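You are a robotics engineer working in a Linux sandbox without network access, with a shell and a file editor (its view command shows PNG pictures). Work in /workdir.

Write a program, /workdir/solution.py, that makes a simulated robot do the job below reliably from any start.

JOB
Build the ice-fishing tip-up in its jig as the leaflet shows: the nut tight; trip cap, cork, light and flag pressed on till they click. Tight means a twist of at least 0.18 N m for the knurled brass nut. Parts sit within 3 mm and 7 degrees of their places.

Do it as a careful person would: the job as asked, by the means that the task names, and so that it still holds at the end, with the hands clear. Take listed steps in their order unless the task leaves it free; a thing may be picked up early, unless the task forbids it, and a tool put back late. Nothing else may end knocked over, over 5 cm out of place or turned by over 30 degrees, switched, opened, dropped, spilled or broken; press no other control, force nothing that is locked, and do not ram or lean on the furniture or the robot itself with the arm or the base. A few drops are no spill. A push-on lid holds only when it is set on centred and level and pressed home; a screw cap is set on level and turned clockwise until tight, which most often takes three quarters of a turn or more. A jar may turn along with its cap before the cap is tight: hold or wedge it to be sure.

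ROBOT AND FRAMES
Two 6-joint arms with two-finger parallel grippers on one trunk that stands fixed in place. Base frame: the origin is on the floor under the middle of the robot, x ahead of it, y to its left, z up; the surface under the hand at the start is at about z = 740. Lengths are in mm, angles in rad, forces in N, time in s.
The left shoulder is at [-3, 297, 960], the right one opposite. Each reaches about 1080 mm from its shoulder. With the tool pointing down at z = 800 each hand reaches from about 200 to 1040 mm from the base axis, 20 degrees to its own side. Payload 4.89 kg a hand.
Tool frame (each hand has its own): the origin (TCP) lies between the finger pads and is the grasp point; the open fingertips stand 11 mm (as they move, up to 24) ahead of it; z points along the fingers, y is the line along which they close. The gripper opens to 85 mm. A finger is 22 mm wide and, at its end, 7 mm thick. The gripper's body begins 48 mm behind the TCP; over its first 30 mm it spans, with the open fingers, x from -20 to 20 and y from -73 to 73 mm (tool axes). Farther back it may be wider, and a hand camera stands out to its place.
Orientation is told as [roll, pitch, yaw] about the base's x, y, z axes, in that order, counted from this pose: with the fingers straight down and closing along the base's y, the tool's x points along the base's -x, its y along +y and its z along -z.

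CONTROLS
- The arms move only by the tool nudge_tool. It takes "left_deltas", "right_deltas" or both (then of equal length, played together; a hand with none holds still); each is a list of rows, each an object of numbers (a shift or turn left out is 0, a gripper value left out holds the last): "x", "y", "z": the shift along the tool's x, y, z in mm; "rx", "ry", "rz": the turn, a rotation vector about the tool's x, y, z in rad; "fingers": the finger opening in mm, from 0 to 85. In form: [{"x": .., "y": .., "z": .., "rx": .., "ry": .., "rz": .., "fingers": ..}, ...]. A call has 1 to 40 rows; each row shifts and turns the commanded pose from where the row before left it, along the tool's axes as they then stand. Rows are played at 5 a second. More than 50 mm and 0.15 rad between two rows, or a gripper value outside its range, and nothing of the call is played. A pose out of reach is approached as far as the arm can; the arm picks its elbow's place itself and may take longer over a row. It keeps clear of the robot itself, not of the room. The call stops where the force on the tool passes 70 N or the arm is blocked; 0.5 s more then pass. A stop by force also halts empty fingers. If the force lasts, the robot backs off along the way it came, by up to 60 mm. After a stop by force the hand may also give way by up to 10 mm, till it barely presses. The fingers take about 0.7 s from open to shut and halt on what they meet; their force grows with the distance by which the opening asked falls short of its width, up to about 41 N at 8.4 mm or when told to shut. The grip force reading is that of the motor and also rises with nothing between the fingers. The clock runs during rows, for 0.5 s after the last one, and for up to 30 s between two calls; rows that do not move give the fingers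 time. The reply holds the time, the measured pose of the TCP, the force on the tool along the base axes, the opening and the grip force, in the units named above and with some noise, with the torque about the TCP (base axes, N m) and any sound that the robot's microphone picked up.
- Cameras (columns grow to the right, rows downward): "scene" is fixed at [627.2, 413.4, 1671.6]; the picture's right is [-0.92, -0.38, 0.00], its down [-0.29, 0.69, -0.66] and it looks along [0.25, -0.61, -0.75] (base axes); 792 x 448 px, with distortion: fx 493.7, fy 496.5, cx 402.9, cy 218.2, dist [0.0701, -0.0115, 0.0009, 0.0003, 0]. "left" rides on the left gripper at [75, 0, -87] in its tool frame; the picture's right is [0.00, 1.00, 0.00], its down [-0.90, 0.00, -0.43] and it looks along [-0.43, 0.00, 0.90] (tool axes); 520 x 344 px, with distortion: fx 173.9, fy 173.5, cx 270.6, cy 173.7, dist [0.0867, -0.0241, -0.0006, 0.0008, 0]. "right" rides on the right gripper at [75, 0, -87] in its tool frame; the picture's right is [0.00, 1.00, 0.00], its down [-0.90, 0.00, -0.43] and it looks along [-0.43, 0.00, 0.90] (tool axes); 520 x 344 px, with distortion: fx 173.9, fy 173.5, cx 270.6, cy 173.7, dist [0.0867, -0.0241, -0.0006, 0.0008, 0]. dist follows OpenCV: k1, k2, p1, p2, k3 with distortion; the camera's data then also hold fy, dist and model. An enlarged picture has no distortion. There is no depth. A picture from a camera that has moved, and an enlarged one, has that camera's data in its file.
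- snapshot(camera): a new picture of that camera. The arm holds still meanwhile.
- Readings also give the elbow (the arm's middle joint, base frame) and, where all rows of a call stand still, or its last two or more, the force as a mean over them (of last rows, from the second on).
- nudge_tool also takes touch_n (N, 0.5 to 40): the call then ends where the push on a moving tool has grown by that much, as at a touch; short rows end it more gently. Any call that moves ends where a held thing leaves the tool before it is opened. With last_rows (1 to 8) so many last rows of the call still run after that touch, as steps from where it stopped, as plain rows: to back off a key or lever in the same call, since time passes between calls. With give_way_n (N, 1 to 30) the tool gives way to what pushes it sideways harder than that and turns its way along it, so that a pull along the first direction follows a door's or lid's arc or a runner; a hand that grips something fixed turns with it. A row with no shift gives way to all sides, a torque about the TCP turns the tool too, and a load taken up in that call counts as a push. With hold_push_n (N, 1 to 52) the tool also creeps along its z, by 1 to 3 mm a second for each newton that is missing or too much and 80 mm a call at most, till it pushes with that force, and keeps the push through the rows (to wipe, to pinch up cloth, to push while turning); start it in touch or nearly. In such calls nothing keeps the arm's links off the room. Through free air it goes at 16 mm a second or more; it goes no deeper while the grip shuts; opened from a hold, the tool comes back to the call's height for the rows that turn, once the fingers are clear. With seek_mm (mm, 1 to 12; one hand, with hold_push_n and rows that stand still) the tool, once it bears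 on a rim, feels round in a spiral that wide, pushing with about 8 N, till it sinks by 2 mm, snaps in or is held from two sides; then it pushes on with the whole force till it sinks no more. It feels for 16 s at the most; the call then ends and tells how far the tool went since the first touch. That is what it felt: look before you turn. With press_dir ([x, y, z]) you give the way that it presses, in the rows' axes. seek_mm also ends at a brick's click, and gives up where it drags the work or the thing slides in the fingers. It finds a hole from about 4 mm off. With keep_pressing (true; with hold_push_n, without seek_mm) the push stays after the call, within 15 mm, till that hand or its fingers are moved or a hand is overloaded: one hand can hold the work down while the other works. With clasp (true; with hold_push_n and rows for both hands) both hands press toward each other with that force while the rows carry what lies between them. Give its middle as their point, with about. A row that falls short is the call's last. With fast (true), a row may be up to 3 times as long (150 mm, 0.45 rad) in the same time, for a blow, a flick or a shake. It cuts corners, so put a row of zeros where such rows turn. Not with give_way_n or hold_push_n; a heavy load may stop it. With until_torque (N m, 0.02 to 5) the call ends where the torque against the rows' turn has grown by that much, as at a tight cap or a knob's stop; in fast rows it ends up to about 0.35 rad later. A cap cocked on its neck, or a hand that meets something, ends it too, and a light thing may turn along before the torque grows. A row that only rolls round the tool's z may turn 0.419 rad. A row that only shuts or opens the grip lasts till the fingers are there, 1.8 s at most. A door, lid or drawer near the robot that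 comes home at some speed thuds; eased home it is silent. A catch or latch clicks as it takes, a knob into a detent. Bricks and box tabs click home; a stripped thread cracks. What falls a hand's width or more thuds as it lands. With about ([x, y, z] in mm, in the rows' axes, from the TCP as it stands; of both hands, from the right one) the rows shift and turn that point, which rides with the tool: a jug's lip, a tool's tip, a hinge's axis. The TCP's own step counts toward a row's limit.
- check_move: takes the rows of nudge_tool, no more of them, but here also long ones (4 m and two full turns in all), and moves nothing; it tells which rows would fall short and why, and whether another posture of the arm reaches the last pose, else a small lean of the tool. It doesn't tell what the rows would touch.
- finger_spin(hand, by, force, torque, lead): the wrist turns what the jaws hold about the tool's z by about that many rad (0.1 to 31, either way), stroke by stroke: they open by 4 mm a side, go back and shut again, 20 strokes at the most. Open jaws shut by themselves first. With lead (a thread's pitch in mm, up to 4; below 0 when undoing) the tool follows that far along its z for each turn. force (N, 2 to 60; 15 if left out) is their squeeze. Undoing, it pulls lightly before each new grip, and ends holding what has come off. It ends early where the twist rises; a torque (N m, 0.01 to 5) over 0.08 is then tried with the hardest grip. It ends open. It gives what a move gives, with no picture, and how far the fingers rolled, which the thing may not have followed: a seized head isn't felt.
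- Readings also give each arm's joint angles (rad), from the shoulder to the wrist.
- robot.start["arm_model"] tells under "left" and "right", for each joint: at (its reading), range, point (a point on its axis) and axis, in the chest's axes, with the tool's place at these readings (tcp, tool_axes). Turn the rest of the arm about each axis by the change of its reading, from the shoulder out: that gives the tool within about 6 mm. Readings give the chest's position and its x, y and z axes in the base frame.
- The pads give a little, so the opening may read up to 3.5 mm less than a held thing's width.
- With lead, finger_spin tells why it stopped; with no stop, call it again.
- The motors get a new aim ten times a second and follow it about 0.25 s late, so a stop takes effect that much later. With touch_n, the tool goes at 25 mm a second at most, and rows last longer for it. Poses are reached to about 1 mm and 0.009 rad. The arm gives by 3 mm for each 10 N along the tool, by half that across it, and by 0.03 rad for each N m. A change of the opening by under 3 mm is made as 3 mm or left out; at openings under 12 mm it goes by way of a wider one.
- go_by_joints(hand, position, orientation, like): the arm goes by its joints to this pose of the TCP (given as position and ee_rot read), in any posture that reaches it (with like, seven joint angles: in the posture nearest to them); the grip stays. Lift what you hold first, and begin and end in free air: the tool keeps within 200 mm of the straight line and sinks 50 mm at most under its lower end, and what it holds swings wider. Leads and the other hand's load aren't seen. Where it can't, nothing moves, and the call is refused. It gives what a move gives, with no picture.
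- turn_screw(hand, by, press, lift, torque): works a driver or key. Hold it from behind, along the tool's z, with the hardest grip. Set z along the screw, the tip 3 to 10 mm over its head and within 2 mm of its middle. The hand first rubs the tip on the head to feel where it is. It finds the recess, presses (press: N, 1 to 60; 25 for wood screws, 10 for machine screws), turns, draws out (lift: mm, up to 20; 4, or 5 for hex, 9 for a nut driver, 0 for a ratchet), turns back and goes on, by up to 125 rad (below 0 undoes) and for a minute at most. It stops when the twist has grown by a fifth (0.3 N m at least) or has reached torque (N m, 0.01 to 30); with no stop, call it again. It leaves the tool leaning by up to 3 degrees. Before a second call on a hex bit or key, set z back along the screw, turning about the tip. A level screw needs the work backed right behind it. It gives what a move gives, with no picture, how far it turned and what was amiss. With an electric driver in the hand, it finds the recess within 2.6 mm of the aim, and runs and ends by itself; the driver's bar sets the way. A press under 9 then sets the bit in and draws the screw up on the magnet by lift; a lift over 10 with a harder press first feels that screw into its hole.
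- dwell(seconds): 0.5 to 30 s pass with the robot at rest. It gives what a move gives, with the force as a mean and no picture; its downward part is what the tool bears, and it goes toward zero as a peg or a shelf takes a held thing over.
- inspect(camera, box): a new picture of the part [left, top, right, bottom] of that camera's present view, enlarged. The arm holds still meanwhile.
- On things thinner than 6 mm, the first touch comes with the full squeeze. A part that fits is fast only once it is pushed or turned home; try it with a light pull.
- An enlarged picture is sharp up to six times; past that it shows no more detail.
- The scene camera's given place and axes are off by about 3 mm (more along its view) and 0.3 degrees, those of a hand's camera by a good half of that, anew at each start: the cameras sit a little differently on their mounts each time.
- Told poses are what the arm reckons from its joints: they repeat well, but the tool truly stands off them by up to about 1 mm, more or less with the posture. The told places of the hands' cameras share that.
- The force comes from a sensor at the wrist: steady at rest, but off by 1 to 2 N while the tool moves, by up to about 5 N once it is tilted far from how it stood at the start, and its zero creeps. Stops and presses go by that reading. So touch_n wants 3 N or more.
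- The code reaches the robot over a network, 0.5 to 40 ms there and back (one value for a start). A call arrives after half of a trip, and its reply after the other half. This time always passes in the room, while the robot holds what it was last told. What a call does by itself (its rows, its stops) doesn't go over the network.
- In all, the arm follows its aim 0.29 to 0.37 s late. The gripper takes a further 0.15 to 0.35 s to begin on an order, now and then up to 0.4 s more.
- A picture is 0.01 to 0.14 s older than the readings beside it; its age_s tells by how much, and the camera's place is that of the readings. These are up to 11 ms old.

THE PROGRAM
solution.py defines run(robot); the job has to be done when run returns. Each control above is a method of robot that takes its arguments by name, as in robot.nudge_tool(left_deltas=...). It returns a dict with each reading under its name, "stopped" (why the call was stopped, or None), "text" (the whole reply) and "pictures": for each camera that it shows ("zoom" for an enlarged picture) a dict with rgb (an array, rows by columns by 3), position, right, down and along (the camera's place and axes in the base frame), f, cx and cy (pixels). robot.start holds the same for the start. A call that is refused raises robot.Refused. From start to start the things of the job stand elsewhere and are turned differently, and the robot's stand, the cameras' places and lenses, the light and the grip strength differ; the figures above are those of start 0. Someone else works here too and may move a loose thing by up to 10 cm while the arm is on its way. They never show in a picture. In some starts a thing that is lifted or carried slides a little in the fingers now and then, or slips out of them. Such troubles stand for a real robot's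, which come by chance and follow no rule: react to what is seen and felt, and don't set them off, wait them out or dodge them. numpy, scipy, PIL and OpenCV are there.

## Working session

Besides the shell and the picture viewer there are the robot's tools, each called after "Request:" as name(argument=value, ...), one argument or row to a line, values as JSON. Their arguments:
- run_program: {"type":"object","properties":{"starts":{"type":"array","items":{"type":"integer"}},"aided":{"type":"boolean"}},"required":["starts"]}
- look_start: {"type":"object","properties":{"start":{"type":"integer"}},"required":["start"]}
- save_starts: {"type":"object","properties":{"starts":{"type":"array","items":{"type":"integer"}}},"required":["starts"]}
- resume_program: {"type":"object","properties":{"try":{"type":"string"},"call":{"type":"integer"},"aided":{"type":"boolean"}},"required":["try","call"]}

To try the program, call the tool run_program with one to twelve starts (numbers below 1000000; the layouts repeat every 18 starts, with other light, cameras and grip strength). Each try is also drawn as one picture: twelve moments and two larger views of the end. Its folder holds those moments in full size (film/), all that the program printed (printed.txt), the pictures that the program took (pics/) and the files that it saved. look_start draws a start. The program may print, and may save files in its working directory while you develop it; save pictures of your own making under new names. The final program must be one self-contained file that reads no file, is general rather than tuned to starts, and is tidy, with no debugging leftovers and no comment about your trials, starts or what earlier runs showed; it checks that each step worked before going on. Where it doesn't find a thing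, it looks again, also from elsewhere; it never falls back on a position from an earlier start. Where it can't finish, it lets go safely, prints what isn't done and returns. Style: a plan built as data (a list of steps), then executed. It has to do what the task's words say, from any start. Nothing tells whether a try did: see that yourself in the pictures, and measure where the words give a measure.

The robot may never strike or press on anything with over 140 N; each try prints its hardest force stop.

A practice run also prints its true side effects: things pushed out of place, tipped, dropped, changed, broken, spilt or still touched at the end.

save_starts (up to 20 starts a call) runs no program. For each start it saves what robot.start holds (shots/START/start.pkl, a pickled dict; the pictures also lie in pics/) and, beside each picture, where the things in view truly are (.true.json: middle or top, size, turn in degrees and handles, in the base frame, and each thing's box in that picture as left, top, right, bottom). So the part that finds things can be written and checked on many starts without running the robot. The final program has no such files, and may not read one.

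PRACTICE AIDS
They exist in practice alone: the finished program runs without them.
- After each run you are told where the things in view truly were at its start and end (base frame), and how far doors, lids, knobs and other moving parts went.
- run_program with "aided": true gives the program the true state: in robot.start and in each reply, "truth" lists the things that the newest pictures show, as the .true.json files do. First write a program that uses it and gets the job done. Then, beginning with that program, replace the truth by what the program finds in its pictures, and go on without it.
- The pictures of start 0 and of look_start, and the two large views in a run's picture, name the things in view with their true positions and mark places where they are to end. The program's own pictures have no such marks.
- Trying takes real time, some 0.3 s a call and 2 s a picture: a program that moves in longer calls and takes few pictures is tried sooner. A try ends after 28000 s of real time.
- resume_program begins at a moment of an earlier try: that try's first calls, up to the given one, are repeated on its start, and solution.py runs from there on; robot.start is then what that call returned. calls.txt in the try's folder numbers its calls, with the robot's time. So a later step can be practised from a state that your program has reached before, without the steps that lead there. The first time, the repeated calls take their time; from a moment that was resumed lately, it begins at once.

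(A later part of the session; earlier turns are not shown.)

```bash
cd /workdir; ls; cat tools/build.sh; wc -l src/*; cat src/20_parts.py
```

```text
__pycache__
exp
log.txt
pics
runs
shots
solution.py
src
start0
tools
#!/bin/bash
cd /workdir; python3 - "$@" <<'P'
import sys,glob
parts=[open(f).read().strip('\n') for f in sorted(glob.glob('src/*.py'))+sys.argv[1:]]
open('solution.py','w').write('\n\n\n'.join(parts)+'\n')
P
python3 -m py_compile solution.py
   275 src/10_geometry.py
   161 src/20_parts.py
    35 src/25_plan.py
   345 src/30_sight.py
   212 src/40_arm.py
   172 src/50_bench.py
   316 src/60_grasp.py
   332 src/70_scout.py
   226 src/80_hand.py
   313 src/90_build.py
  2387 total
# ---------------------------------------------------------------------------
# The kit. A part's frame has its origin under the part and z up, as it is built in.
# ---------------------------------------------------------------------------

TABLE = 740.0
UPRIGHT, UPSIDE_DOWN, ON_SIDE = np.eye(4), turn(X, 180), turn(Y, 90)


@dataclass(frozen=True, eq=False)
class Rest:
    """A way of lying about: how the thing is tipped, after how many degrees it looks the same, and its support."""
    tipped: np.ndarray
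    period: float = 360.0
    lift: float = 0.0


@dataclass(frozen=True, eq=False)
class Grip:
    """Where the pads meet a part. The frame's y is the closing line and its x runs along the part.

    A grip that doesn't build only serves to move the part. With a skew, the pads come at an angle and square it.
    """
    frame: np.ndarray
    width: float
    builds: bool = True
    skew: np.ndarray = None

    def squared(self, pose):
        """The part's pose once the fingers have shut."""
        return pose if self.skew is None else pose @ self.frame @ self.skew @ inverse(self.frame)


@dataclass(frozen=True, eq=False)
class Thing:
    """Rests are in order of likelihood. It looks the same when turned about z by a multiple of period.

    Let go in one of its leanings, it tips over onto its next side.
    """
    name: str
    shape: Shape
    rests: tuple
    grips: tuple = ()
    period: int = 360
    reversible: bool = False
    leanings: tuple = ()

    @property
    def is_thin(self):
        return self.shape.half.min() < 3

    def likes(self, pose, step=30):
        """The poses in which it would look just as in this one."""
        sides = [UPRIGHT] + [about(self.shape.middle, UPSIDE_DOWN)] * self.reversible
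        return [pose @ turn(Z, yaw) @ side for side in sides for yaw in np.arange(0, 360, self.period or step)]

    def laid(self, rest):
        """Its pose in that rest, over the origin of a table's frame."""
        middle = carry(rest.tipped, self.shape.middle)
        return shift(-middle[0], -middle[1], rest.lift - carry(rest.tipped, self.shape.hull)[:, 2].min()) @ rest.tipped


def grips_round(z, diameter, step=15, builds=True, skew=None):
    return tuple(Grip(shift(z=z) @ turn(Z, a) @ turn(Y, -90), diameter, builds, skew) for a in range(0, 180, step))


def moving_grips(waist, *sections):
    """Further grips for a round part that lies on its side, at some (z, diameter) sections.

    Only its waist may be met askew; near an end the pads would squeeze it out.
    """
    return (sum((grips_round(*section, builds=False) for section in (waist, *sections)), ())
            + sum((grips_round(*waist, builds=False, skew=turn(Z, angle)) for angle in (-40, -25, -12, 12, 25, 40)), ()))


def grip_ends(length):
    return (Grip(shift(z=length / 2) @ turn(X, 90), length, builds=False),)


def ring(x, z, diameter, colour=None, bore=0.0):
    return Round((z - 0.05, z + 0.05), diameter, colour, bore, shift(x))


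def stick(length, bridge, colour):
    """A stick along x with a half lap; bridge is the height range that is left in the middle."""
    return [Block((11.3, length / 2), 22, (0, 19.6), colour), Block((-11.3, -length / 2), 22, (0, 19.6), colour),
            Block(22.6, 22, bridge, colour), ring(0, bridge[0], 8.6), ring(0, bridge[1], 8.6)]


def stick_grips():
    """Grips for building, for a far reach at a slant, and shallow ones for turning a stick over."""
    places = (-27, 27, -60, 60, -90, 90)
    return (tuple(Grip(shift(x, 0, 10), 22.0, builds=abs(x) < 40) for x in places)
            + tuple(Grip(shift(x, 0, 17), 22.0, False, turn(X, roll)) for x in places for roll in (-21, -13, 13, 21))
            + tuple(Grip(shift(x, 0, 1), 22.0, builds=False) for x in places)
            + tuple(Grip(shift(x, y, 10) @ turn(X, 90), 20.0, builds=False) for x in places for y in (-8, 8)))


def jig_solids():
    solids = [Block(70, 250, (0, 4.3), "wood"), Block(48, 48, (4.3, 28.2), "umber"), Block(16, 16, (28.15, 28.25))]
    for end in (-1, 1):
        solids.append(Block(40, (end * 98, end * 112), (4.3, 109.6), "wood"))
        solids += [Block((side * 11.5, side * 20), (end * 98, end * 112), (109.6, 120), "umber") for side in (-1, 1)]
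    return solids


STICK_RESTS = (Rest(UPRIGHT), Rest(turn(X, 90)), Rest(turn(X, -90)), Rest(UPSIDE_DOWN))
STICK_LEANINGS = tuple(Rest(turn(X, roll)) for roll in (-36, 36, -126, 126))
WASHER_RESTS = (Rest(UPRIGHT, 0, lift=14), Rest(UPRIGHT, 0))
PEG_HOLES = {"green": -105.0, "white": -62.0, "red": 105.0}

JIG = Thing("jig", Shape(jig_solids(), 7), (Rest(UPRIGHT, 180),))
HOLDER = Thing("shaft holder", Shape([Block(200, 40, (0, 23.5), "wood")], 7), (Rest(UPRIGHT, 180),))
RACK = Thing("washer rack", Shape([Block(106, 24, (0, 3.5), "wood"), Block(106, (3, 7), (3.5, 14), "wood"),
                                   Block(106, (-7, -3), (3.5, 14), "wood")], 5), (Rest(UPRIGHT, 180),))
STAND_SHEET = Block(420, 3, (0, 305), "paper", shift(y=-94.5) @ turn(X, -29.1))
STAND = Thing("leaflet stand", Shape([Block(420, 192, (0, 1.5), "paper"), STAND_SHEET], 18), (Rest(UPRIGHT),))
STAND_RIBS = Shape([Block(8, (-80, 0), (0, 200), pose=shift(x, 96) @ turn(X, 28)) for x in (-126, 126)], 12)

SHAFT = Thing("spool shaft", Shape([
    Block(15, 15, (0, 24), "brass"), Round((24, 28.7), 28, "brass"), Round((28.7, 127), 8, "steel"),
    Round((127, 157.5), 8, "steel"), Round((157.5, 158.5), (8, 6), "steel")], 3.5),
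    (Rest(UPRIGHT, 0, lift=5), *(Rest(turn(Y, 94) @ turn(Z, roll)) for roll in (0, 30, 60))),
    grips_round(140, 8) + grips_round(100, 8) + grips_round(55, 8), 90)
SHAFT_FOOT = Shape(SHAFT.shape.solids[:2], 1.5)
SPOOL = Thing("line spool", Shape([
    Round((0, 2.6), 58, "white", 9), Round((2.6, 19.3), 51.4), Round((19.3, 22), 58, "white"),
    Round((22, 35.7), 24, "white", 9)], 4),
    (Rest(UPRIGHT, 0), Rest(UPSIDE_DOWN, 0), Rest(ON_SIDE)), grips_round(29, 24) + grips_round(13, 58) + grip_ends(36), 0)
RED_WASHER = Thing("red drag washer", Shape([Round((0, 3.8), 28, "red", 9)], 2.5),
                   WASHER_RESTS, grips_round(3.8, 28), 0, reversible=True)
TUBE = Thing("black guide tube", Shape([Round((0, 35.7), 18, "black", 9)], 2.5),
             (Rest(UPRIGHT, 0), Rest(ON_SIDE, 180)), grips_round(26, 18) + grips_round(18, 18) + grip_ends(36), 0,
             reversible=True)
PALE_STICK = Thing("pale cross stick", Shape(stick(270, (0, 9.6), "pale"), 5),
                   STICK_RESTS, stick_grips(), 180, leanings=STICK_LEANINGS)
ORANGE_STICK = Thing("orange flag stick", Shape(
    stick(250, (10, 19.6), "orange") + [ring(x, 19.65, 20, colour, 6.3) for colour, x in PEG_HOLES.items()], 5),
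    STICK_RESTS, stick_grips(), leanings=STICK_LEANINGS)
STEEL_WASHER = Thing("steel top washer", Shape([Round((0, 3.8), 22, "steel", 9)], 2.5),
                     WASHER_RESTS, grips_round(3.8, 22), 0, reversible=True)
NUT = Thing("knurled brass nut", Shape([Round((0, 3.5), 18, "brass", 8), Round((3.5, 13.7), 27.7, "brass", 8)], 2.5),
            (Rest(UPRIGHT, 0), Rest(UPSIDE_DOWN, 0), Rest(ON_SIDE)),
            grips_round(9, 28) + grips_round(4.5, 28, builds=False) + grips_round(12.7, 28, builds=False), 0)
CAP = Thing("black trip cap", Shape([
    Round((0, 17.7), 16, "black"), Round((-34, 34), 3.2, "steel", pose=shift(z=14.4) @ ON_SIDE)], 2.5),
    (Rest(UPRIGHT, 180), Rest(UPSIDE_DOWN, 180), Rest(turn(X, 90))),
    tuple(Grip(shift(z=10) @ turn(Z, a) @ turn(Y, -90), 16.0) for a in (0, -15, 15)) + grip_ends(18)
    + tuple(Grip(shift(z=z) @ turn(Z, a) @ turn(Y, -90), width, builds=False)
            for z, width in ((14.4, 68.0), (4, 16.0)) for a in (80, 85, 90, 95, 100)), 180)
CORK = Thing("hook cork", Shape([Round((0, 14.2), 5.8, "pale"), Round((14.2, 35.8), (18.2, 20.5), "pale")], 2.5),
             (Rest(turn(Y, 86)), Rest(UPSIDE_DOWN, 0)),
             grips_round(30, 20) + moving_grips((25, 19.5), (39, 20), (6, 6), (-1, 6)) + grip_ends(36), 0)
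LIGHT = Thing("green strike light", Shape([
    Round((0, 13.8), 5.7, "black"), Round((13.8, 32), 17.7, "black"), Round((32, 44), 16, "green"),
    Round((44, 49), (16, 8), "green")], 2.5), (Rest(turn(Y, 91)),),
    grips_round(30, 18) + moving_grips((28, 18), (47, 16), (39, 16), (19, 18), (6, 6), (-1, 6)) + grip_ends(49), 0)
FLAG = Thing("red signal flag", Shape([
    Round((0, 13.5), 5.7, "steel"), Round((13.5, 35.3), 20.6, "red"), Round((35.3, 113), 4.2, "white"),
    Round((113, 127.5), 12, "red"), Block((2, 50), 1, (65, 105), "red")], 3),
    (Rest(turn(Y, 92) @ turn(Z, 80)), Rest(turn(Y, 92) @ turn(Z, -80))),
    grips_round(30, 21, step=5) + moving_grips((24, 21), (6, 6), (120, 12)))
```

```bash
cd /workdir; cat src/80_hand.py; cat src/60_grasp.py
```

```text
# ---------------------------------------------------------------------------
# Handling: take a part, keep track of it in the fingers, and put it down.
# ---------------------------------------------------------------------------

TOUCH = 5.0
GRIPPED = np.array([0.4, 0.5, 0.4, 0.4, 0.7, 0.5])
SLIDING = np.array([3, 0.3, 3, 0.3, 3, 0.3])


@dataclass
class Hold:
    """A part in the fingers: where it came from, its pose in the hand, and how pictures misread that pose."""
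    part: Thing
    transfer: Transfer
    origin: np.ndarray
    held: np.ndarray
    misread: np.ndarray = field(default_factory=lambda: np.eye(4))


def centred(held, grip):
    """The pose in the hand after the fingers have pushed the part to their middle and squared it."""
    frame = held @ grip.frame
    squared = about(frame[:3, 3], swing(frame[:3, 1], Y * np.sign(frame[1, 1])))
    return shift(y=-frame[1, 3]) @ squared @ held


def slid(view, shape, before):
    """Edge support and pose of a held part that may have slid along the pull of its weight and swung about the pads."""
    axes, pads, still = view.tool[:3, :3], carry(view.tool, Z * 15), np.zeros((1, 3))
    aside = unit(cross(axes[:, 1], Z))
    ways = np.array([cross(axes[:, 1], aside), aside])
    whole = edge_lengths(view, shape, before)[0, 0] + 1

    def merits(pose, shifts):
        change = pose @ inverse(before)
        doubt = np.abs((carry(change, pads) - pads + shifts) @ ways.T) @ (0.002, 0.02) + 0.086 * np.linalg.norm(turn_of(change))
        return (-0.2, 0.4) @ edge_lengths(view, shape, pose, shifts) / whole - 0.3 * doubt, 0.7 * doubt

    def fit(start, head_start=0.0):
        pose = fit_edges([view], shape, start, SLIDING, 4 if head_start else 3, axes)
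        support = (edge_support([view], shape, pose) + edge_support([view], shape, pose, axes.T[::2])) / 2
        return head_start + support + np.subtract(*merits(pose, still))[0], support, pose

    shifts, guesses, starts = np.array(list(itertools.product(range(-6, 15, 2), (-2.5, 0, 2.5)))) @ ways, [], []
    for angle in spaced(-45, 45, min(6, math.degrees(4.5 / shape.radius))):
        swung = about(pads, turn(axes[:, 1], angle)) @ before
        guesses += zip(merits(swung, shifts)[0], (shift(*way) @ swung for way in shifts))
    for _, guess in heapq.nlargest(120, guesses, key=lambda guess: guess[0]):
        if len(starts) < 10 and all(seen_shift(view, shape, guess, start) > 1.8 for start in starts):
            starts.append(guess)
    return max([fit(before, 0.14)] + [fit(start) for start in starts], key=lambda result: result[0])[1:]


def spin_of(view, shape, pose):
    """Degrees by which a round part with a bar or a cloth has turned about its own axis."""
    yaws = np.arange(-24, 24.1, 0.5)
    seen, met = np.hstack([edge_lengths(view, shape, pose @ turn(Z, yaw), within=0.5) for yaw in yaws])
    return yaws[np.argmax(met / (seen + 1) - 0.002 * np.abs(yaws))]


class Handler(Scout):
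    hold = None

    @property
    def load(self):
        return self.hold and (self.hold.part.shape, self.hold.held)

    def is_holding(self):
        return self.arm.opening > self.hold.transfer.grip.width - 5

    def take(self, part, transfer, views, fitted=True):
        """Grasp and lift a loose part that the views show; fitted asks for its exact pose in the hand."""
        arm, pose = self.arm, self.bench.poses[part]
        self.set_fingers(transfer.opening)
        self.bench = replace(self.bench, failures=self.bench.failures + (transfer.tool_at(pose),))
        self.travel(transfer.tool_at(pose, HOVER))
        last = self.without([arm.look(carry(pose, part.shape.hull))], part)
        pose = self.refined(views + last, part, pose, 2.5)
        if in_sight(last, part.shape, pose) > 0.15 and edge_support(last, part.shape, settled(last, part, pose, 2.5)) < SEEN:
            raise Trouble(f"the {part.name} has moved")
        self.note(part, pose)
        self.grasp(part, transfer)
        if fitted:
            self.learn_hold()
        lifted = shift(z=3) @ arm.aim
        arm.play([lifted] + straight(lifted, transfer.tool_at(pose, HOVER), 10))
        self.check_grip()

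    def grasp(self, part, transfer):
        """From the hovering pose, close the fingers on a part."""
        arm, pose = self.arm, self.bench.poses[part]
        tool, above = transfer.tool_at(pose), transfer.tool_at(pose, HOVER)
        if not arm.play(straight(arm.aim, above) + straight(above, tool, 6), touch_n=TOUCH + 2):
            arm.settle(tool)
        if np.linalg.norm((arm.pose - tool)[:3, 3]) < 3:
            if part.is_thin and carry(tool, fingers_shape(0).hull)[:, 2].min() > underside(part, pose) - 0.5:
                grounded = arm.line(shift(z=-5) @ tool, 0.5, touch_n=3.5)
                arm.line(shift(z=0.8) @ arm.aim if grounded else tool)
            arm.fingers(0)
            self.hold = Hold(part, transfer, pose, centred(inverse(arm.pose) @ pose, transfer.grip))
            if self.is_holding() and arm.opening < transfer.grip.width + (2 if transfer.grip.skew is None else 10):
                return self.note(part, None)
            self.hold = None
            arm.fingers(transfer.opening)
        arm.line(above, 12)
        raise Trouble(f"the {part.name} wasn't grasped")

    def hand_view(self):
        near = carry(self.hold.held, self.hold.part.shape.cloud)
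        near = near[np.linalg.norm(near, axis=1) < 130]
        return self.without([self.arm.look(carry(self.arm.pose, near))], self.hold.part)

    def learn_hold(self):
        """Refine the pose in the hand, and note how a free fit reads it, if the part is well seen there."""
        hold, views = self.hold, self.hand_view()
        shape, tool = hold.part.shape, views[0].tool
        pose = fit_edges(views, shape, tool @ hold.held, GRIPPED, 2.5, tool[:3, :3])
        read = fit_edges(views, shape, pose, SLIDING, 4, tool[:3, :3])
        if edge_support(views, shape, read) > BORNE_OUT and np.linalg.norm(carry(read - pose, shape.middle)) < 4.5:
            hold.held, hold.misread = inverse(tool) @ pose, inverse(pose) @ read

    def follow_slide(self):
        """Look whether the part has slid, swung or spun in the fingers; take account of it, and tell about how much.

        A change that hardly shows in the picture is as likely a trick of the light, and is passed over.
        """
        hold, views = self.hold, self.hand_view()
        shape, tool = hold.part.shape, views[0].tool
        before = hold.held @ hold.misread
        support, pose = slid(views[0], shape, tool @ before)
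        if support < SEEN + 0.05:
            raise Trouble(f"the {hold.part.name} has turned in the fingers")
        moved = seen_shift(views[0], shape, tool @ before, pose)
        if moved > 0.9:
            hold.held = inverse(tool) @ pose @ inverse(hold.misread)
        if hold.part in (CAP, FLAG) and not hides_cloth(hold.part, hold.held):
            spin = spin_of(views[0], shape, pose)
            hold.held = hold.held @ turn(Z, spin)
            moved = max(moved, abs(spin))
        return moved

    def follow_touch(self, rise):
        """A touch shows the part to be that much higher than was thought; the error lies along the line of sight."""
        hold = self.hold
        sight = unit((hold.held[:3, 3] - self.arm.mount[:3, 3]) * (1, 0, 1))
        slope = sight @ self.arm.pose[2, :3]
        hold.held = shift(*sight * np.clip(rise * slope / (slope ** 2 + 0.08), -5, 5)) @ hold.held

    def check_grip(self):
        if not self.is_holding():
            raise Trouble(f"the {self.hold.part.name} has slipped out")

    def bring(self, goal, height):
        """Carry the part to a height over a pose."""
        self.travel(shift(z=height) @ goal @ inverse(self.hold.held))
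        self.check_grip()

    def height(self, goal):
        """How far the held part is above a pose."""
        return (self.arm.pose @ self.hold.held)[2, 3] - goal[2, 3]

    def lower(self, goal, to, force=TOUCH, step=1.0):
        """Go down till the part is at that height over a pose, or touches."""
        self.check_grip()
        self.arm.line(shift(z=to - self.height(goal)) @ self.arm.aim, step, touch_n=force)
        self.check_grip()

    def let_go(self, pose, leave):
        arm, hold = self.arm, self.hold
        arm.fingers(max(hold.transfer.grip.width, arm.opening) + LETTING_GO)
        self.hold = None
        self.note(hold.part, pose)
        arm.line(shift(*leave * HOVER) @ arm.aim, 12, touch_n=2 * TOUCH)

    def set_down(self, goal, leave, anyhow=False):
        """Put the part down by touch."""
        self.bring(goal, 20 + ENTRY_GAP)
        self.lower(goal, 10, step=4)
        if self.height(goal) < 13:
            self.lower(goal, -6, 3.5)
        if self.height(goal) > 9 and not anyhow:
            self.arm.line(shift(z=20) @ self.arm.aim)
            raise Trouble(f"something lies where the {self.hold.part.name} was to be put")
        self.let_go(goal, leave)

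    def downward(self, force):
        """Options that keep up a push straight down during a move."""
        return {"hold_push_n": force, "press_dir": [float(v) for v in -self.arm.aim[2, :3]]}

    def drag(self, part):
        """Draw a part to a better place under the shut fingertips, if there is a way."""
        if not (poses := dragging(self.bench, part)):
            return False
        arm, (above, first, last, away) = self.arm, poses
        self.bench = replace(self.bench, failures=self.bench.failures + (first,))
        self.set_fingers(0)
        self.travel(above)
        arm.play(straight(above, shift(z=4) @ first, 6) + straight(shift(z=4) @ first, shift(z=-2) @ first, 1), touch_n=TOUCH)
        start, way_back = arm.aim, above @ inverse(first)
        if np.linalg.norm((start - first)[:3, 3]) < 5:
            arm.line(last @ inverse(first) @ start, 4, **self.downward(TOUCH))
            self.note(part, fallen(part, shift(*(arm.aim - start)[:3, 3]) @ self.bench.poses[part]))
            way_back = away @ inverse(last)
        arm.line(way_back @ arm.aim, 12, touch_n=2 * TOUCH)
        return True

    def free_hand(self):
        """After trouble: put back what is still held, or note about where it fell."""
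        arm, hold = self.arm, self.hold
        if hold is None:
            return
        arm.call("dwell", seconds=1.5)
        if arm.opening > 2:
            hold.transfer = replace(hold.transfer, grip=replace(hold.transfer.grip, width=arm.opening))
        goal = hold.transfer.grip.squared(hold.origin)
        if self.bench.room(shift(z=4) @ goal @ inverse(hold.held), arm.opening) <= 0:
            goal = hold.transfer.tool_at(hold.origin) @ hold.held
            goal = shift(z=max(0, TABLE - underside(hold.part, goal))) @ goal
        try:
            self.check_grip()
            self.set_down(goal, hold.transfer.come, anyhow=True)
        except Trouble:
            pose = fallen(hold.part, arm.pose @ hold.held)
            if self.is_holding():
                arm.line(pose @ inverse(hold.held), 4, touch_n=TOUCH)
            self.let_go(pose, Z)
# ---------------------------------------------------------------------------
# Grasps: one hold has to suit both the place where a part lies and the place where it goes.
# ---------------------------------------------------------------------------

HOVER = 60.0
ENTRY_GAP = 12.0
BITES = (16.0, 11.0, 7.5, 5.5, 4.0)
SLIDES = {slide: 0.09 * slide for slide in (0.0, 4.0, 7.0, 12.0, 20.0, 30.0, 42.0)}
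DROPS = {0.0: 0.0, 2.0: 2.5, 4.0: 4.0}
LETTING_GO = 10.0
STEEPEST = 72.0
SLACK, EASY, HARD = 0.4, 7.0, 16.0


@dataclass(frozen=True)
class Transfer:
    """A way to move a part. It is let go slide mm above its goal; come and leave point away from the two ends."""
    cost: float
    grip: Grip
    held: np.ndarray
    opening: float = None
    come: np.ndarray = None
    goal: np.ndarray = None
    slide: float = None
    leave: np.ndarray = None

    def tool_at(self, pose, back=0.0):
        """The tool's pose for taking the part from a pose, or that far before it."""
        tool = self.grip.squared(pose) @ inverse(self.held)
        return shift(*self.come * back) @ tool if back else tool


def strain(kinematics, tool):
    """Cost of a tool pose for its slant and for the arm's stretch; infinite out of reach."""
    joints = kinematics.joints(tool, spare=6)
    slant = angle_between(tool[:3, 2], -Z)
    if joints is None or slant > STEEPEST:
        return math.inf
    return (slant / 50) ** 3 + 2 * max(0, 0.7 - joints[2]) + 0.1 * abs(joints[5]) + 4 * max(0, abs(joints[5]) - 2.8)


def cramp(room):
    """Cost of having little room."""
    return math.inf if room < 0.8 else 0.08 * max(0, 7 - room) ** 2


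def hides_cloth(part, held):
    """Whether the fingers stand between the camera and the flag's cloth, which shows how the flag is turned."""
    return part is FLAG and held[0, 2] < 0


def underside(thing, pose):
    return carry(pose, thing.shape.hull)[:, 2].min()


def fallen(part, pose):
    """The pose brought straight down to the table."""
    return shift(z=TABLE - underside(part, pose)) @ pose


def pad_spots(tilt, bite, thin):
    """Where on a tilted pad a part may be met: how far from its middle line and from its end.

    The pad's lowest corner reaches bite mm below that spot. A thin part that lies flat has to be taken by that corner.
    """
    sine, cosine = math.sin(math.radians(tilt)), math.cos(math.radians(tilt))
    by_corner = thin and bite < min(BITES)
    for aside in [8 * np.sign(sine)] if by_corner else [7 * sine, 0] if abs(tilt) > 35 else [7 * sine]:
        inset = (bite - (PAD_WIDTH / 2 - abs(aside)) * abs(sine)) / cosine
        if inset > (0.9 if by_corner else 2.2):
            yield aside, inset


def holds(part, pose, grips, upright_tool):
    """The grips, tool poses and own costs with which a part can be taken."""
    floors = {TABLE, underside(part, pose)} if underside(part, pose) > TABLE + 2.5 else {TABLE}
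    for grip in grips:
        frame = grip.squared(pose) @ grip.frame
        askew = abs(90 - angle_between(frame[:3, 1], Z))
        if askew > 32:
            continue
        lever = max(0, np.linalg.norm((frame[:3, 3] - carry(pose, part.shape.middle))[:2]) - 30)
        awkward = askew / 12 + lever / 60 + 0.6 * (grip.width < 7 or grip.width > 30) + 1.5 * (grip.width > 60)
        awkward += 0 if grip.skew is None else 0.6 + 2 * np.linalg.norm(turn_of(grip.skew))
        plumb = math.degrees(math.atan2(-frame[2, 0], -frame[2, 2]))
        lowest = frame[2, 3] - 1.0 - (grip.width / 2 + 16) * math.sin(math.radians(askew))
        bites = {min(bite, (lowest - floor) / math.cos(math.radians(askew))) for bite in BITES for floor in floors}
        for tilt, bite in itertools.product([0] if upright_tool else np.arange(-60, 61, 7.5), bites):
            for aside, inset in pad_spots(tilt, bite, part.is_thin):
                tool = frame @ turn(Y, plumb + tilt) @ shift(aside, 0, inset - fingertip(grip.width))
                for roll in (0, 180):
                    yield grip, tool @ turn(Z, roll), awkward + 8 / min(bite, 12) + 3 / min(inset, 6) - 1.15


class Planner:
    """Best-first search for a transfer; the costly checks of room are made last."""

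    def __init__(self, bench, part, goal, step=None):
        self.bench, self.part = bench.but({part: None}), part
        self.goals, self.step, self.known = part.likes(goal, 30 if step else 15), step, {}
        self.entry, self.socketed = step.entry if step else 20.0, False
        self.tips_over = any(angle_between(rest.tipped[2, :3], goal[2, :3]) < 5 for rest in part.leanings)

    def way_out(self, tool, opening, pose, loaded):
        """Cost and direction of the best straight way between a tool pose at the part and free air.

        A part that tips over comes to lie on the lower finger, which then has to be drawn out lengthwise.
        """
        fingers = fingers_shape(round(opening))
        upward = [(0, Z)] * (loaded or not self.tips_over)
        lengthwise = [(0.3, -tool[:3, 2])] * (not (loaded and self.socketed))
        ways = [(math.inf, None)]
        for extra, direction in upward + lengthwise:
            room = 8.0
            for distance in (HOVER, 10, 22, 38):
                there = shift(*direction * distance)
                room = min(room, self.bench.room(there @ tool, opening, room))
                if room > 0:
                    room = min(room, 2 * gap((fingers, there @ tool), (self.part.shape, pose), room))
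                if room > 0 and loaded and distance > 30:
                    room = self.bench.room_for(self.part.shape, there @ pose, room)
                if room <= 0:
                    break
            ways.append((extra + cramp(room), direction))
            if ways[-1][0] < 0.3:
                break
        return min(ways, key=lambda way: way[0])

    def taking(self, transfer, pose):
        """The transfer with its way in, and the cost of that added."""
        tool, width = transfer.tool_at(pose), transfer.grip.width
        best = replace(transfer, cost=math.inf)
        if transfer.grip.skew is not None and self.bench.room_for(self.part.shape, transfer.grip.squared(pose), 1) < -1:
            return best
        for extra, spare in zip((0, 0.8), (16, 9) if transfer.grip.skew is None else (30, 18)):
            room = 2 * gap((fingers_shape(round(width + spare)), tool), (self.part.shape, pose), 3.5)
            for opening in (width + spare, width):
                room = self.bench.room(tool, opening, room) if room > 0 else room
            cost = cramp(room)
            if transfer.cost + extra + cost < best.cost:
                way, come = self.way_out(tool, width + spare, pose, loaded=True)
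                if (cost := transfer.cost + extra + max(cost, way)) < best.cost:
                    best = replace(transfer, cost=cost, opening=width + spare, come=come)
        return best

    def putting(self, transfer):
        """The transfer with its best goal, and the cost of that added. Holds that differ by a symmetry share it."""
        held = transfer.held
        key = transfer.grip.width, (np.round(held[:3, 0 if self.part.period else 2:] * 20) + 0.0).tobytes()
            self.known[key] = self.best_release(transfer)
        cost, tool, slide, leave = self.known[key]
        return replace(transfer, cost=transfer.cost + cost, goal=tool @ held, slide=slide, leave=leave)

    def best_release(self, transfer):
        best = math.inf, UPRIGHT, None, None
        held, width = (self.part.shape, transfer.held), transfer.grip.width
        if gap((fingers_shape(round(width + 5)), UPRIGHT), held, 1) < 1 or gap((GRIPPER_BODY, UPRIGHT), held, 6) < 6:
            return best
        kinematics, tools = self.bench.kinematics, [goal @ inverse(transfer.held) for goal in self.goals]
        strains = [strain(kinematics, shift(z=self.entry + ENTRY_GAP) @ tool) for tool in tools]
        for i in np.argsort(strains):
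            if strains[i] >= best[0] - SLACK:
                break
            for cost, slide, leave in self.releases(tools[i], transfer, best[0] - strains[i]):
                if strains[i] + cost < best[0]:
                    best = strains[i] + cost, tools[i], slide, leave
        return best

    def releases(self, tool, transfer, limit):
        """Cost, slide and way out for letting go at or above a tool pose."""
        width = transfer.grip.width
        slides = DROPS if self.step is None else SLIDES if self.step.finish == "lay" else {0.0: 0.0}
        for slide, extra in slides.items():
            if extra >= limit or slide > max(0, self.entry - 15):
                return
            room = self.bench.room(shift(z=slide) @ tool, width + LETTING_GO, 7)
            for height in np.linspace(slide, self.entry + ENTRY_GAP, 4):
                if extra + cramp(room) < limit:
                    room = self.bench.room(shift(z=height) @ tool, width, room)
            if extra + cramp(room) < limit:
                way, leave = self.way_out(shift(z=slide) @ tool, width + LETTING_GO, tool @ transfer.held, loaded=False)
                cost = extra + max(way, cramp(room))
                limit = min(limit, cost)
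                yield cost, slide, leave

    def search(self, pose, limit=HARD):
        """About the cheapest transfer from a pose, or None."""
        upright_tool = bool(self.step) and self.step.finish == "screw"
        self.socketed = pose[2, 2] > 0.9 and self.bench.room_for(self.part.shape, pose, 1) < -2.5
        ups = np.array([goal[2, :3] for goal in self.goals])
        grips, heap = [grip for grip in self.part.grips if grip.builds or not self.step], []
        for grip, tool, cost in holds(self.part, pose, grips, upright_tool):
            held = inverse(tool) @ grip.squared(pose)
            slant = math.degrees(math.acos(min(1, (-ups @ held[2, :3]).max())))
            if slant < (5 if upright_tool else STEEPEST):
                cost += strain(self.bench.kinematics, tool) + 1.5 * self.bench.failed_at(tool)
                cost += 5 if self.step and hides_cloth(self.part, held) else 0
                heap.append((cost + (slant / 50) ** 3, len(heap), Transfer(cost, grip, held)))
        heapq.heapify(heap)
        while heap and heap[0][0] < limit:
            _, number, transfer = heapq.heappop(heap)
            if transfer.come is not None:
                return transfer
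            if transfer.goal is None:
                transfer = self.putting(transfer)
                heapq.heappush(heap, (transfer.cost - SLACK / 2, number, transfer))
            else:
                transfer = self.taking(transfer, pose)
                heapq.heappush(heap, (transfer.cost - SLACK, number, transfer))
        return None


def free_spots(benches, part, rest):
    """Poses for putting a part down within easy reach, with much room on all of the benches; best first."""
    bench, cell = benches[0], 4.0
    corner = bench.mat.min(axis=0) - 100

    def cells(points):
        return np.moveaxis(np.clip((points[..., :2] - corner) / cell, 0, 499).astype(int), -1, 0)

    free = np.zeros((500, 500), np.uint8)
    cv2.fillConvexPoly(free, cells(bench.mat)[::-1].T.astype(np.int32), 1)
    for shape, pose in (cover for b in benches for cover in b.but({part: None}).covers):
        for solid in shape.solids:
            cv2.fillConvexPoly(free, cells(outline_of(carry(pose @ solid.pose, solid.hull())))[::-1].T.astype(np.int32), 0)
    room = cv2.distanceTransform(free, cv2.DIST_L2, 5) * cell
    spots = grid_in(bench.mat, 15, TABLE)
    far = np.linalg.norm((spots - bench.kinematics.base)[:, :2], axis=1)
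    remote = 0.2 * np.maximum(0, np.abs(far - 680) - 70) + 0.02 * np.linalg.norm(spots - bench.poses[part][:3, 3], axis=1)
    ranked = []
    for yaw in spaced(0, rest.period, 30):
        pose = turn(Z, yaw) @ part.laid(rest)
        least = room[tuple(cells(spots[:, None] + carry(pose, part.shape.cloud[::9])))].min(axis=1)
        merit = np.where(least > 14, np.minimum(least, 55) - remote, -np.inf)
        for _ in range(2 if rest.period else 6):
            if merit[best := merit.argmax()] > -np.inf:
                ranked.append((merit[best], shift(*spots[best]) @ pose))
                merit[np.linalg.norm(spots - spots[best], axis=1) < 90] = -np.inf
    return [pose for _, pose in sorted(ranked, key=lambda entry: -entry[0])]


def foreseen(bench, step):
    """The bench with the steps before this one done."""
    for earlier in PLAN[:PLAN.index(step)]:
        bench = bench.but({earlier.part: earlier.goal(bench)})
    return bench


def building(bench, step):
    return Planner(bench, step.part, step.goal(bench), step)


def staging(bench, step, later):
    """A transfer that puts a part down where it is easy to build in on the later bench, or at least rights it a bit."""
    part, pose = step.part, bench.poses[step.part]
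    onward, righting = building(later, step), []

    def wrongness(pose):
        """Degrees from upright, and a share of those by which its top points away from the arm."""
        lean = angle_between(pose[:3, 2], Z)
        away = angle_between(pose[:3, 2] * (1, 1, 0), (bench.kinematics.base - pose[:3, 3]) * (1, 1, 0))
        return lean + 0.2 * away * (15 < lean < 165)

    def first_transfer(options):
        transfers = (Planner(bench, part, spot).search(pose) for _, spot in sorted(options, key=lambda option: option[0]))
        return next(filter(None, transfers), None)

    for rest in part.rests + part.leanings:
        if rest.lift or angle_between(rest.tipped[2, :3], pose[2, :3]) > 135 and not part.reversible:
            continue
        options = []
        for spot in free_spots([bench, later], part, rest):
            if rest in part.rests and (follow := onward.search(spot, EASY)):
                options.append((round(follow.cost), spot))
            elif wrongness(spot) < wrongness(pose) - 10:
                righting.append((round(wrongness(spot) / 10), spot))
        if transfer := first_transfer(options):
            return transfer
    return first_transfer(righting)


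def strokes(bench, part, pose):
    """Shifts that bring a part over free ground to where it has more room or is nearer; best first.

    A round part that lies on its side is best drawn along its axis.
    """
    middle, ranked = carry(pose, part.shape.middle), []
    for azimuth, length in itertools.product(range(0, 360, 30), (45, 80, 120)):
        way = carry(turn(Z, heading(pose[:3, 2]) + azimuth), X * length)
        rooms = [bench.room_for(part.shape, shift(*way * share + 2 * Z) @ pose, 1) for share in np.linspace(12 / length, 1, 9)]
        if min(rooms) > 0 and depth_in(bench.mat, middle + way) > 50:
            remote = max(0, np.linalg.norm((middle + way - bench.kinematics.base)[:2]) - 800)
            rolling = abs(cross(unit(way), pose[:3, 2])[2])
            room = bench.room_for(part.shape, fallen(part, shift(*way) @ pose), 40)
            ranked.append((0.3 * remote + 0.05 * length + 40 * rolling - room, way))
    return [way for _, way in sorted(ranked, key=lambda entry: entry[0])]


def dragging(bench, part):
    """Tool poses for drawing a part along under the shut fingertips: above, on it, at the end and away; or None."""
    pose, fingers = bench.poses[part], fingers_shape(0)
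    planner, middle, skin = Planner(bench, part, pose), carry(pose, part.shape.middle), carry(pose, part.shape.cloud)
    top = skin[skin[:, 2] > skin[:, 2].max() - 0.7].mean(axis=0)
    azimuth = heading(middle - bench.kinematics.base)
    slants = [(0, 0)] + list(itertools.product((15, 30, 45, 60), (0, -40, 40, -80, 80)))
    for way, (tilt, side), roll in itertools.product(strokes(planner.bench, part, pose), slants, (0, 90, -90, 180)):
        tool = facing(top, azimuth + side, tilt, roll, 0, 0)
        corners = carry(tool, fingers.hull)
        first = shift(*top - corners[corners[:, 2] < corners[:, 2].min() + 1].mean(axis=0)) @ tool
        path = [shift(*way * share) @ first for share in np.linspace(0, 1, 7)]
        if not bench.failed_at(first) and all(planner.bench.room(tool, 0) > 1.5 for tool in path):
            come, leave = (planner.way_out(tool, 0, tool @ inverse(first) @ pose, False) for tool in (first, path[-1]))
            if come[0] + leave[0] < math.inf:
                return shift(*come[1] * HOVER) @ first, first, path[-1], shift(*leave[1] * HOVER) @ path[-1]
    return None
```

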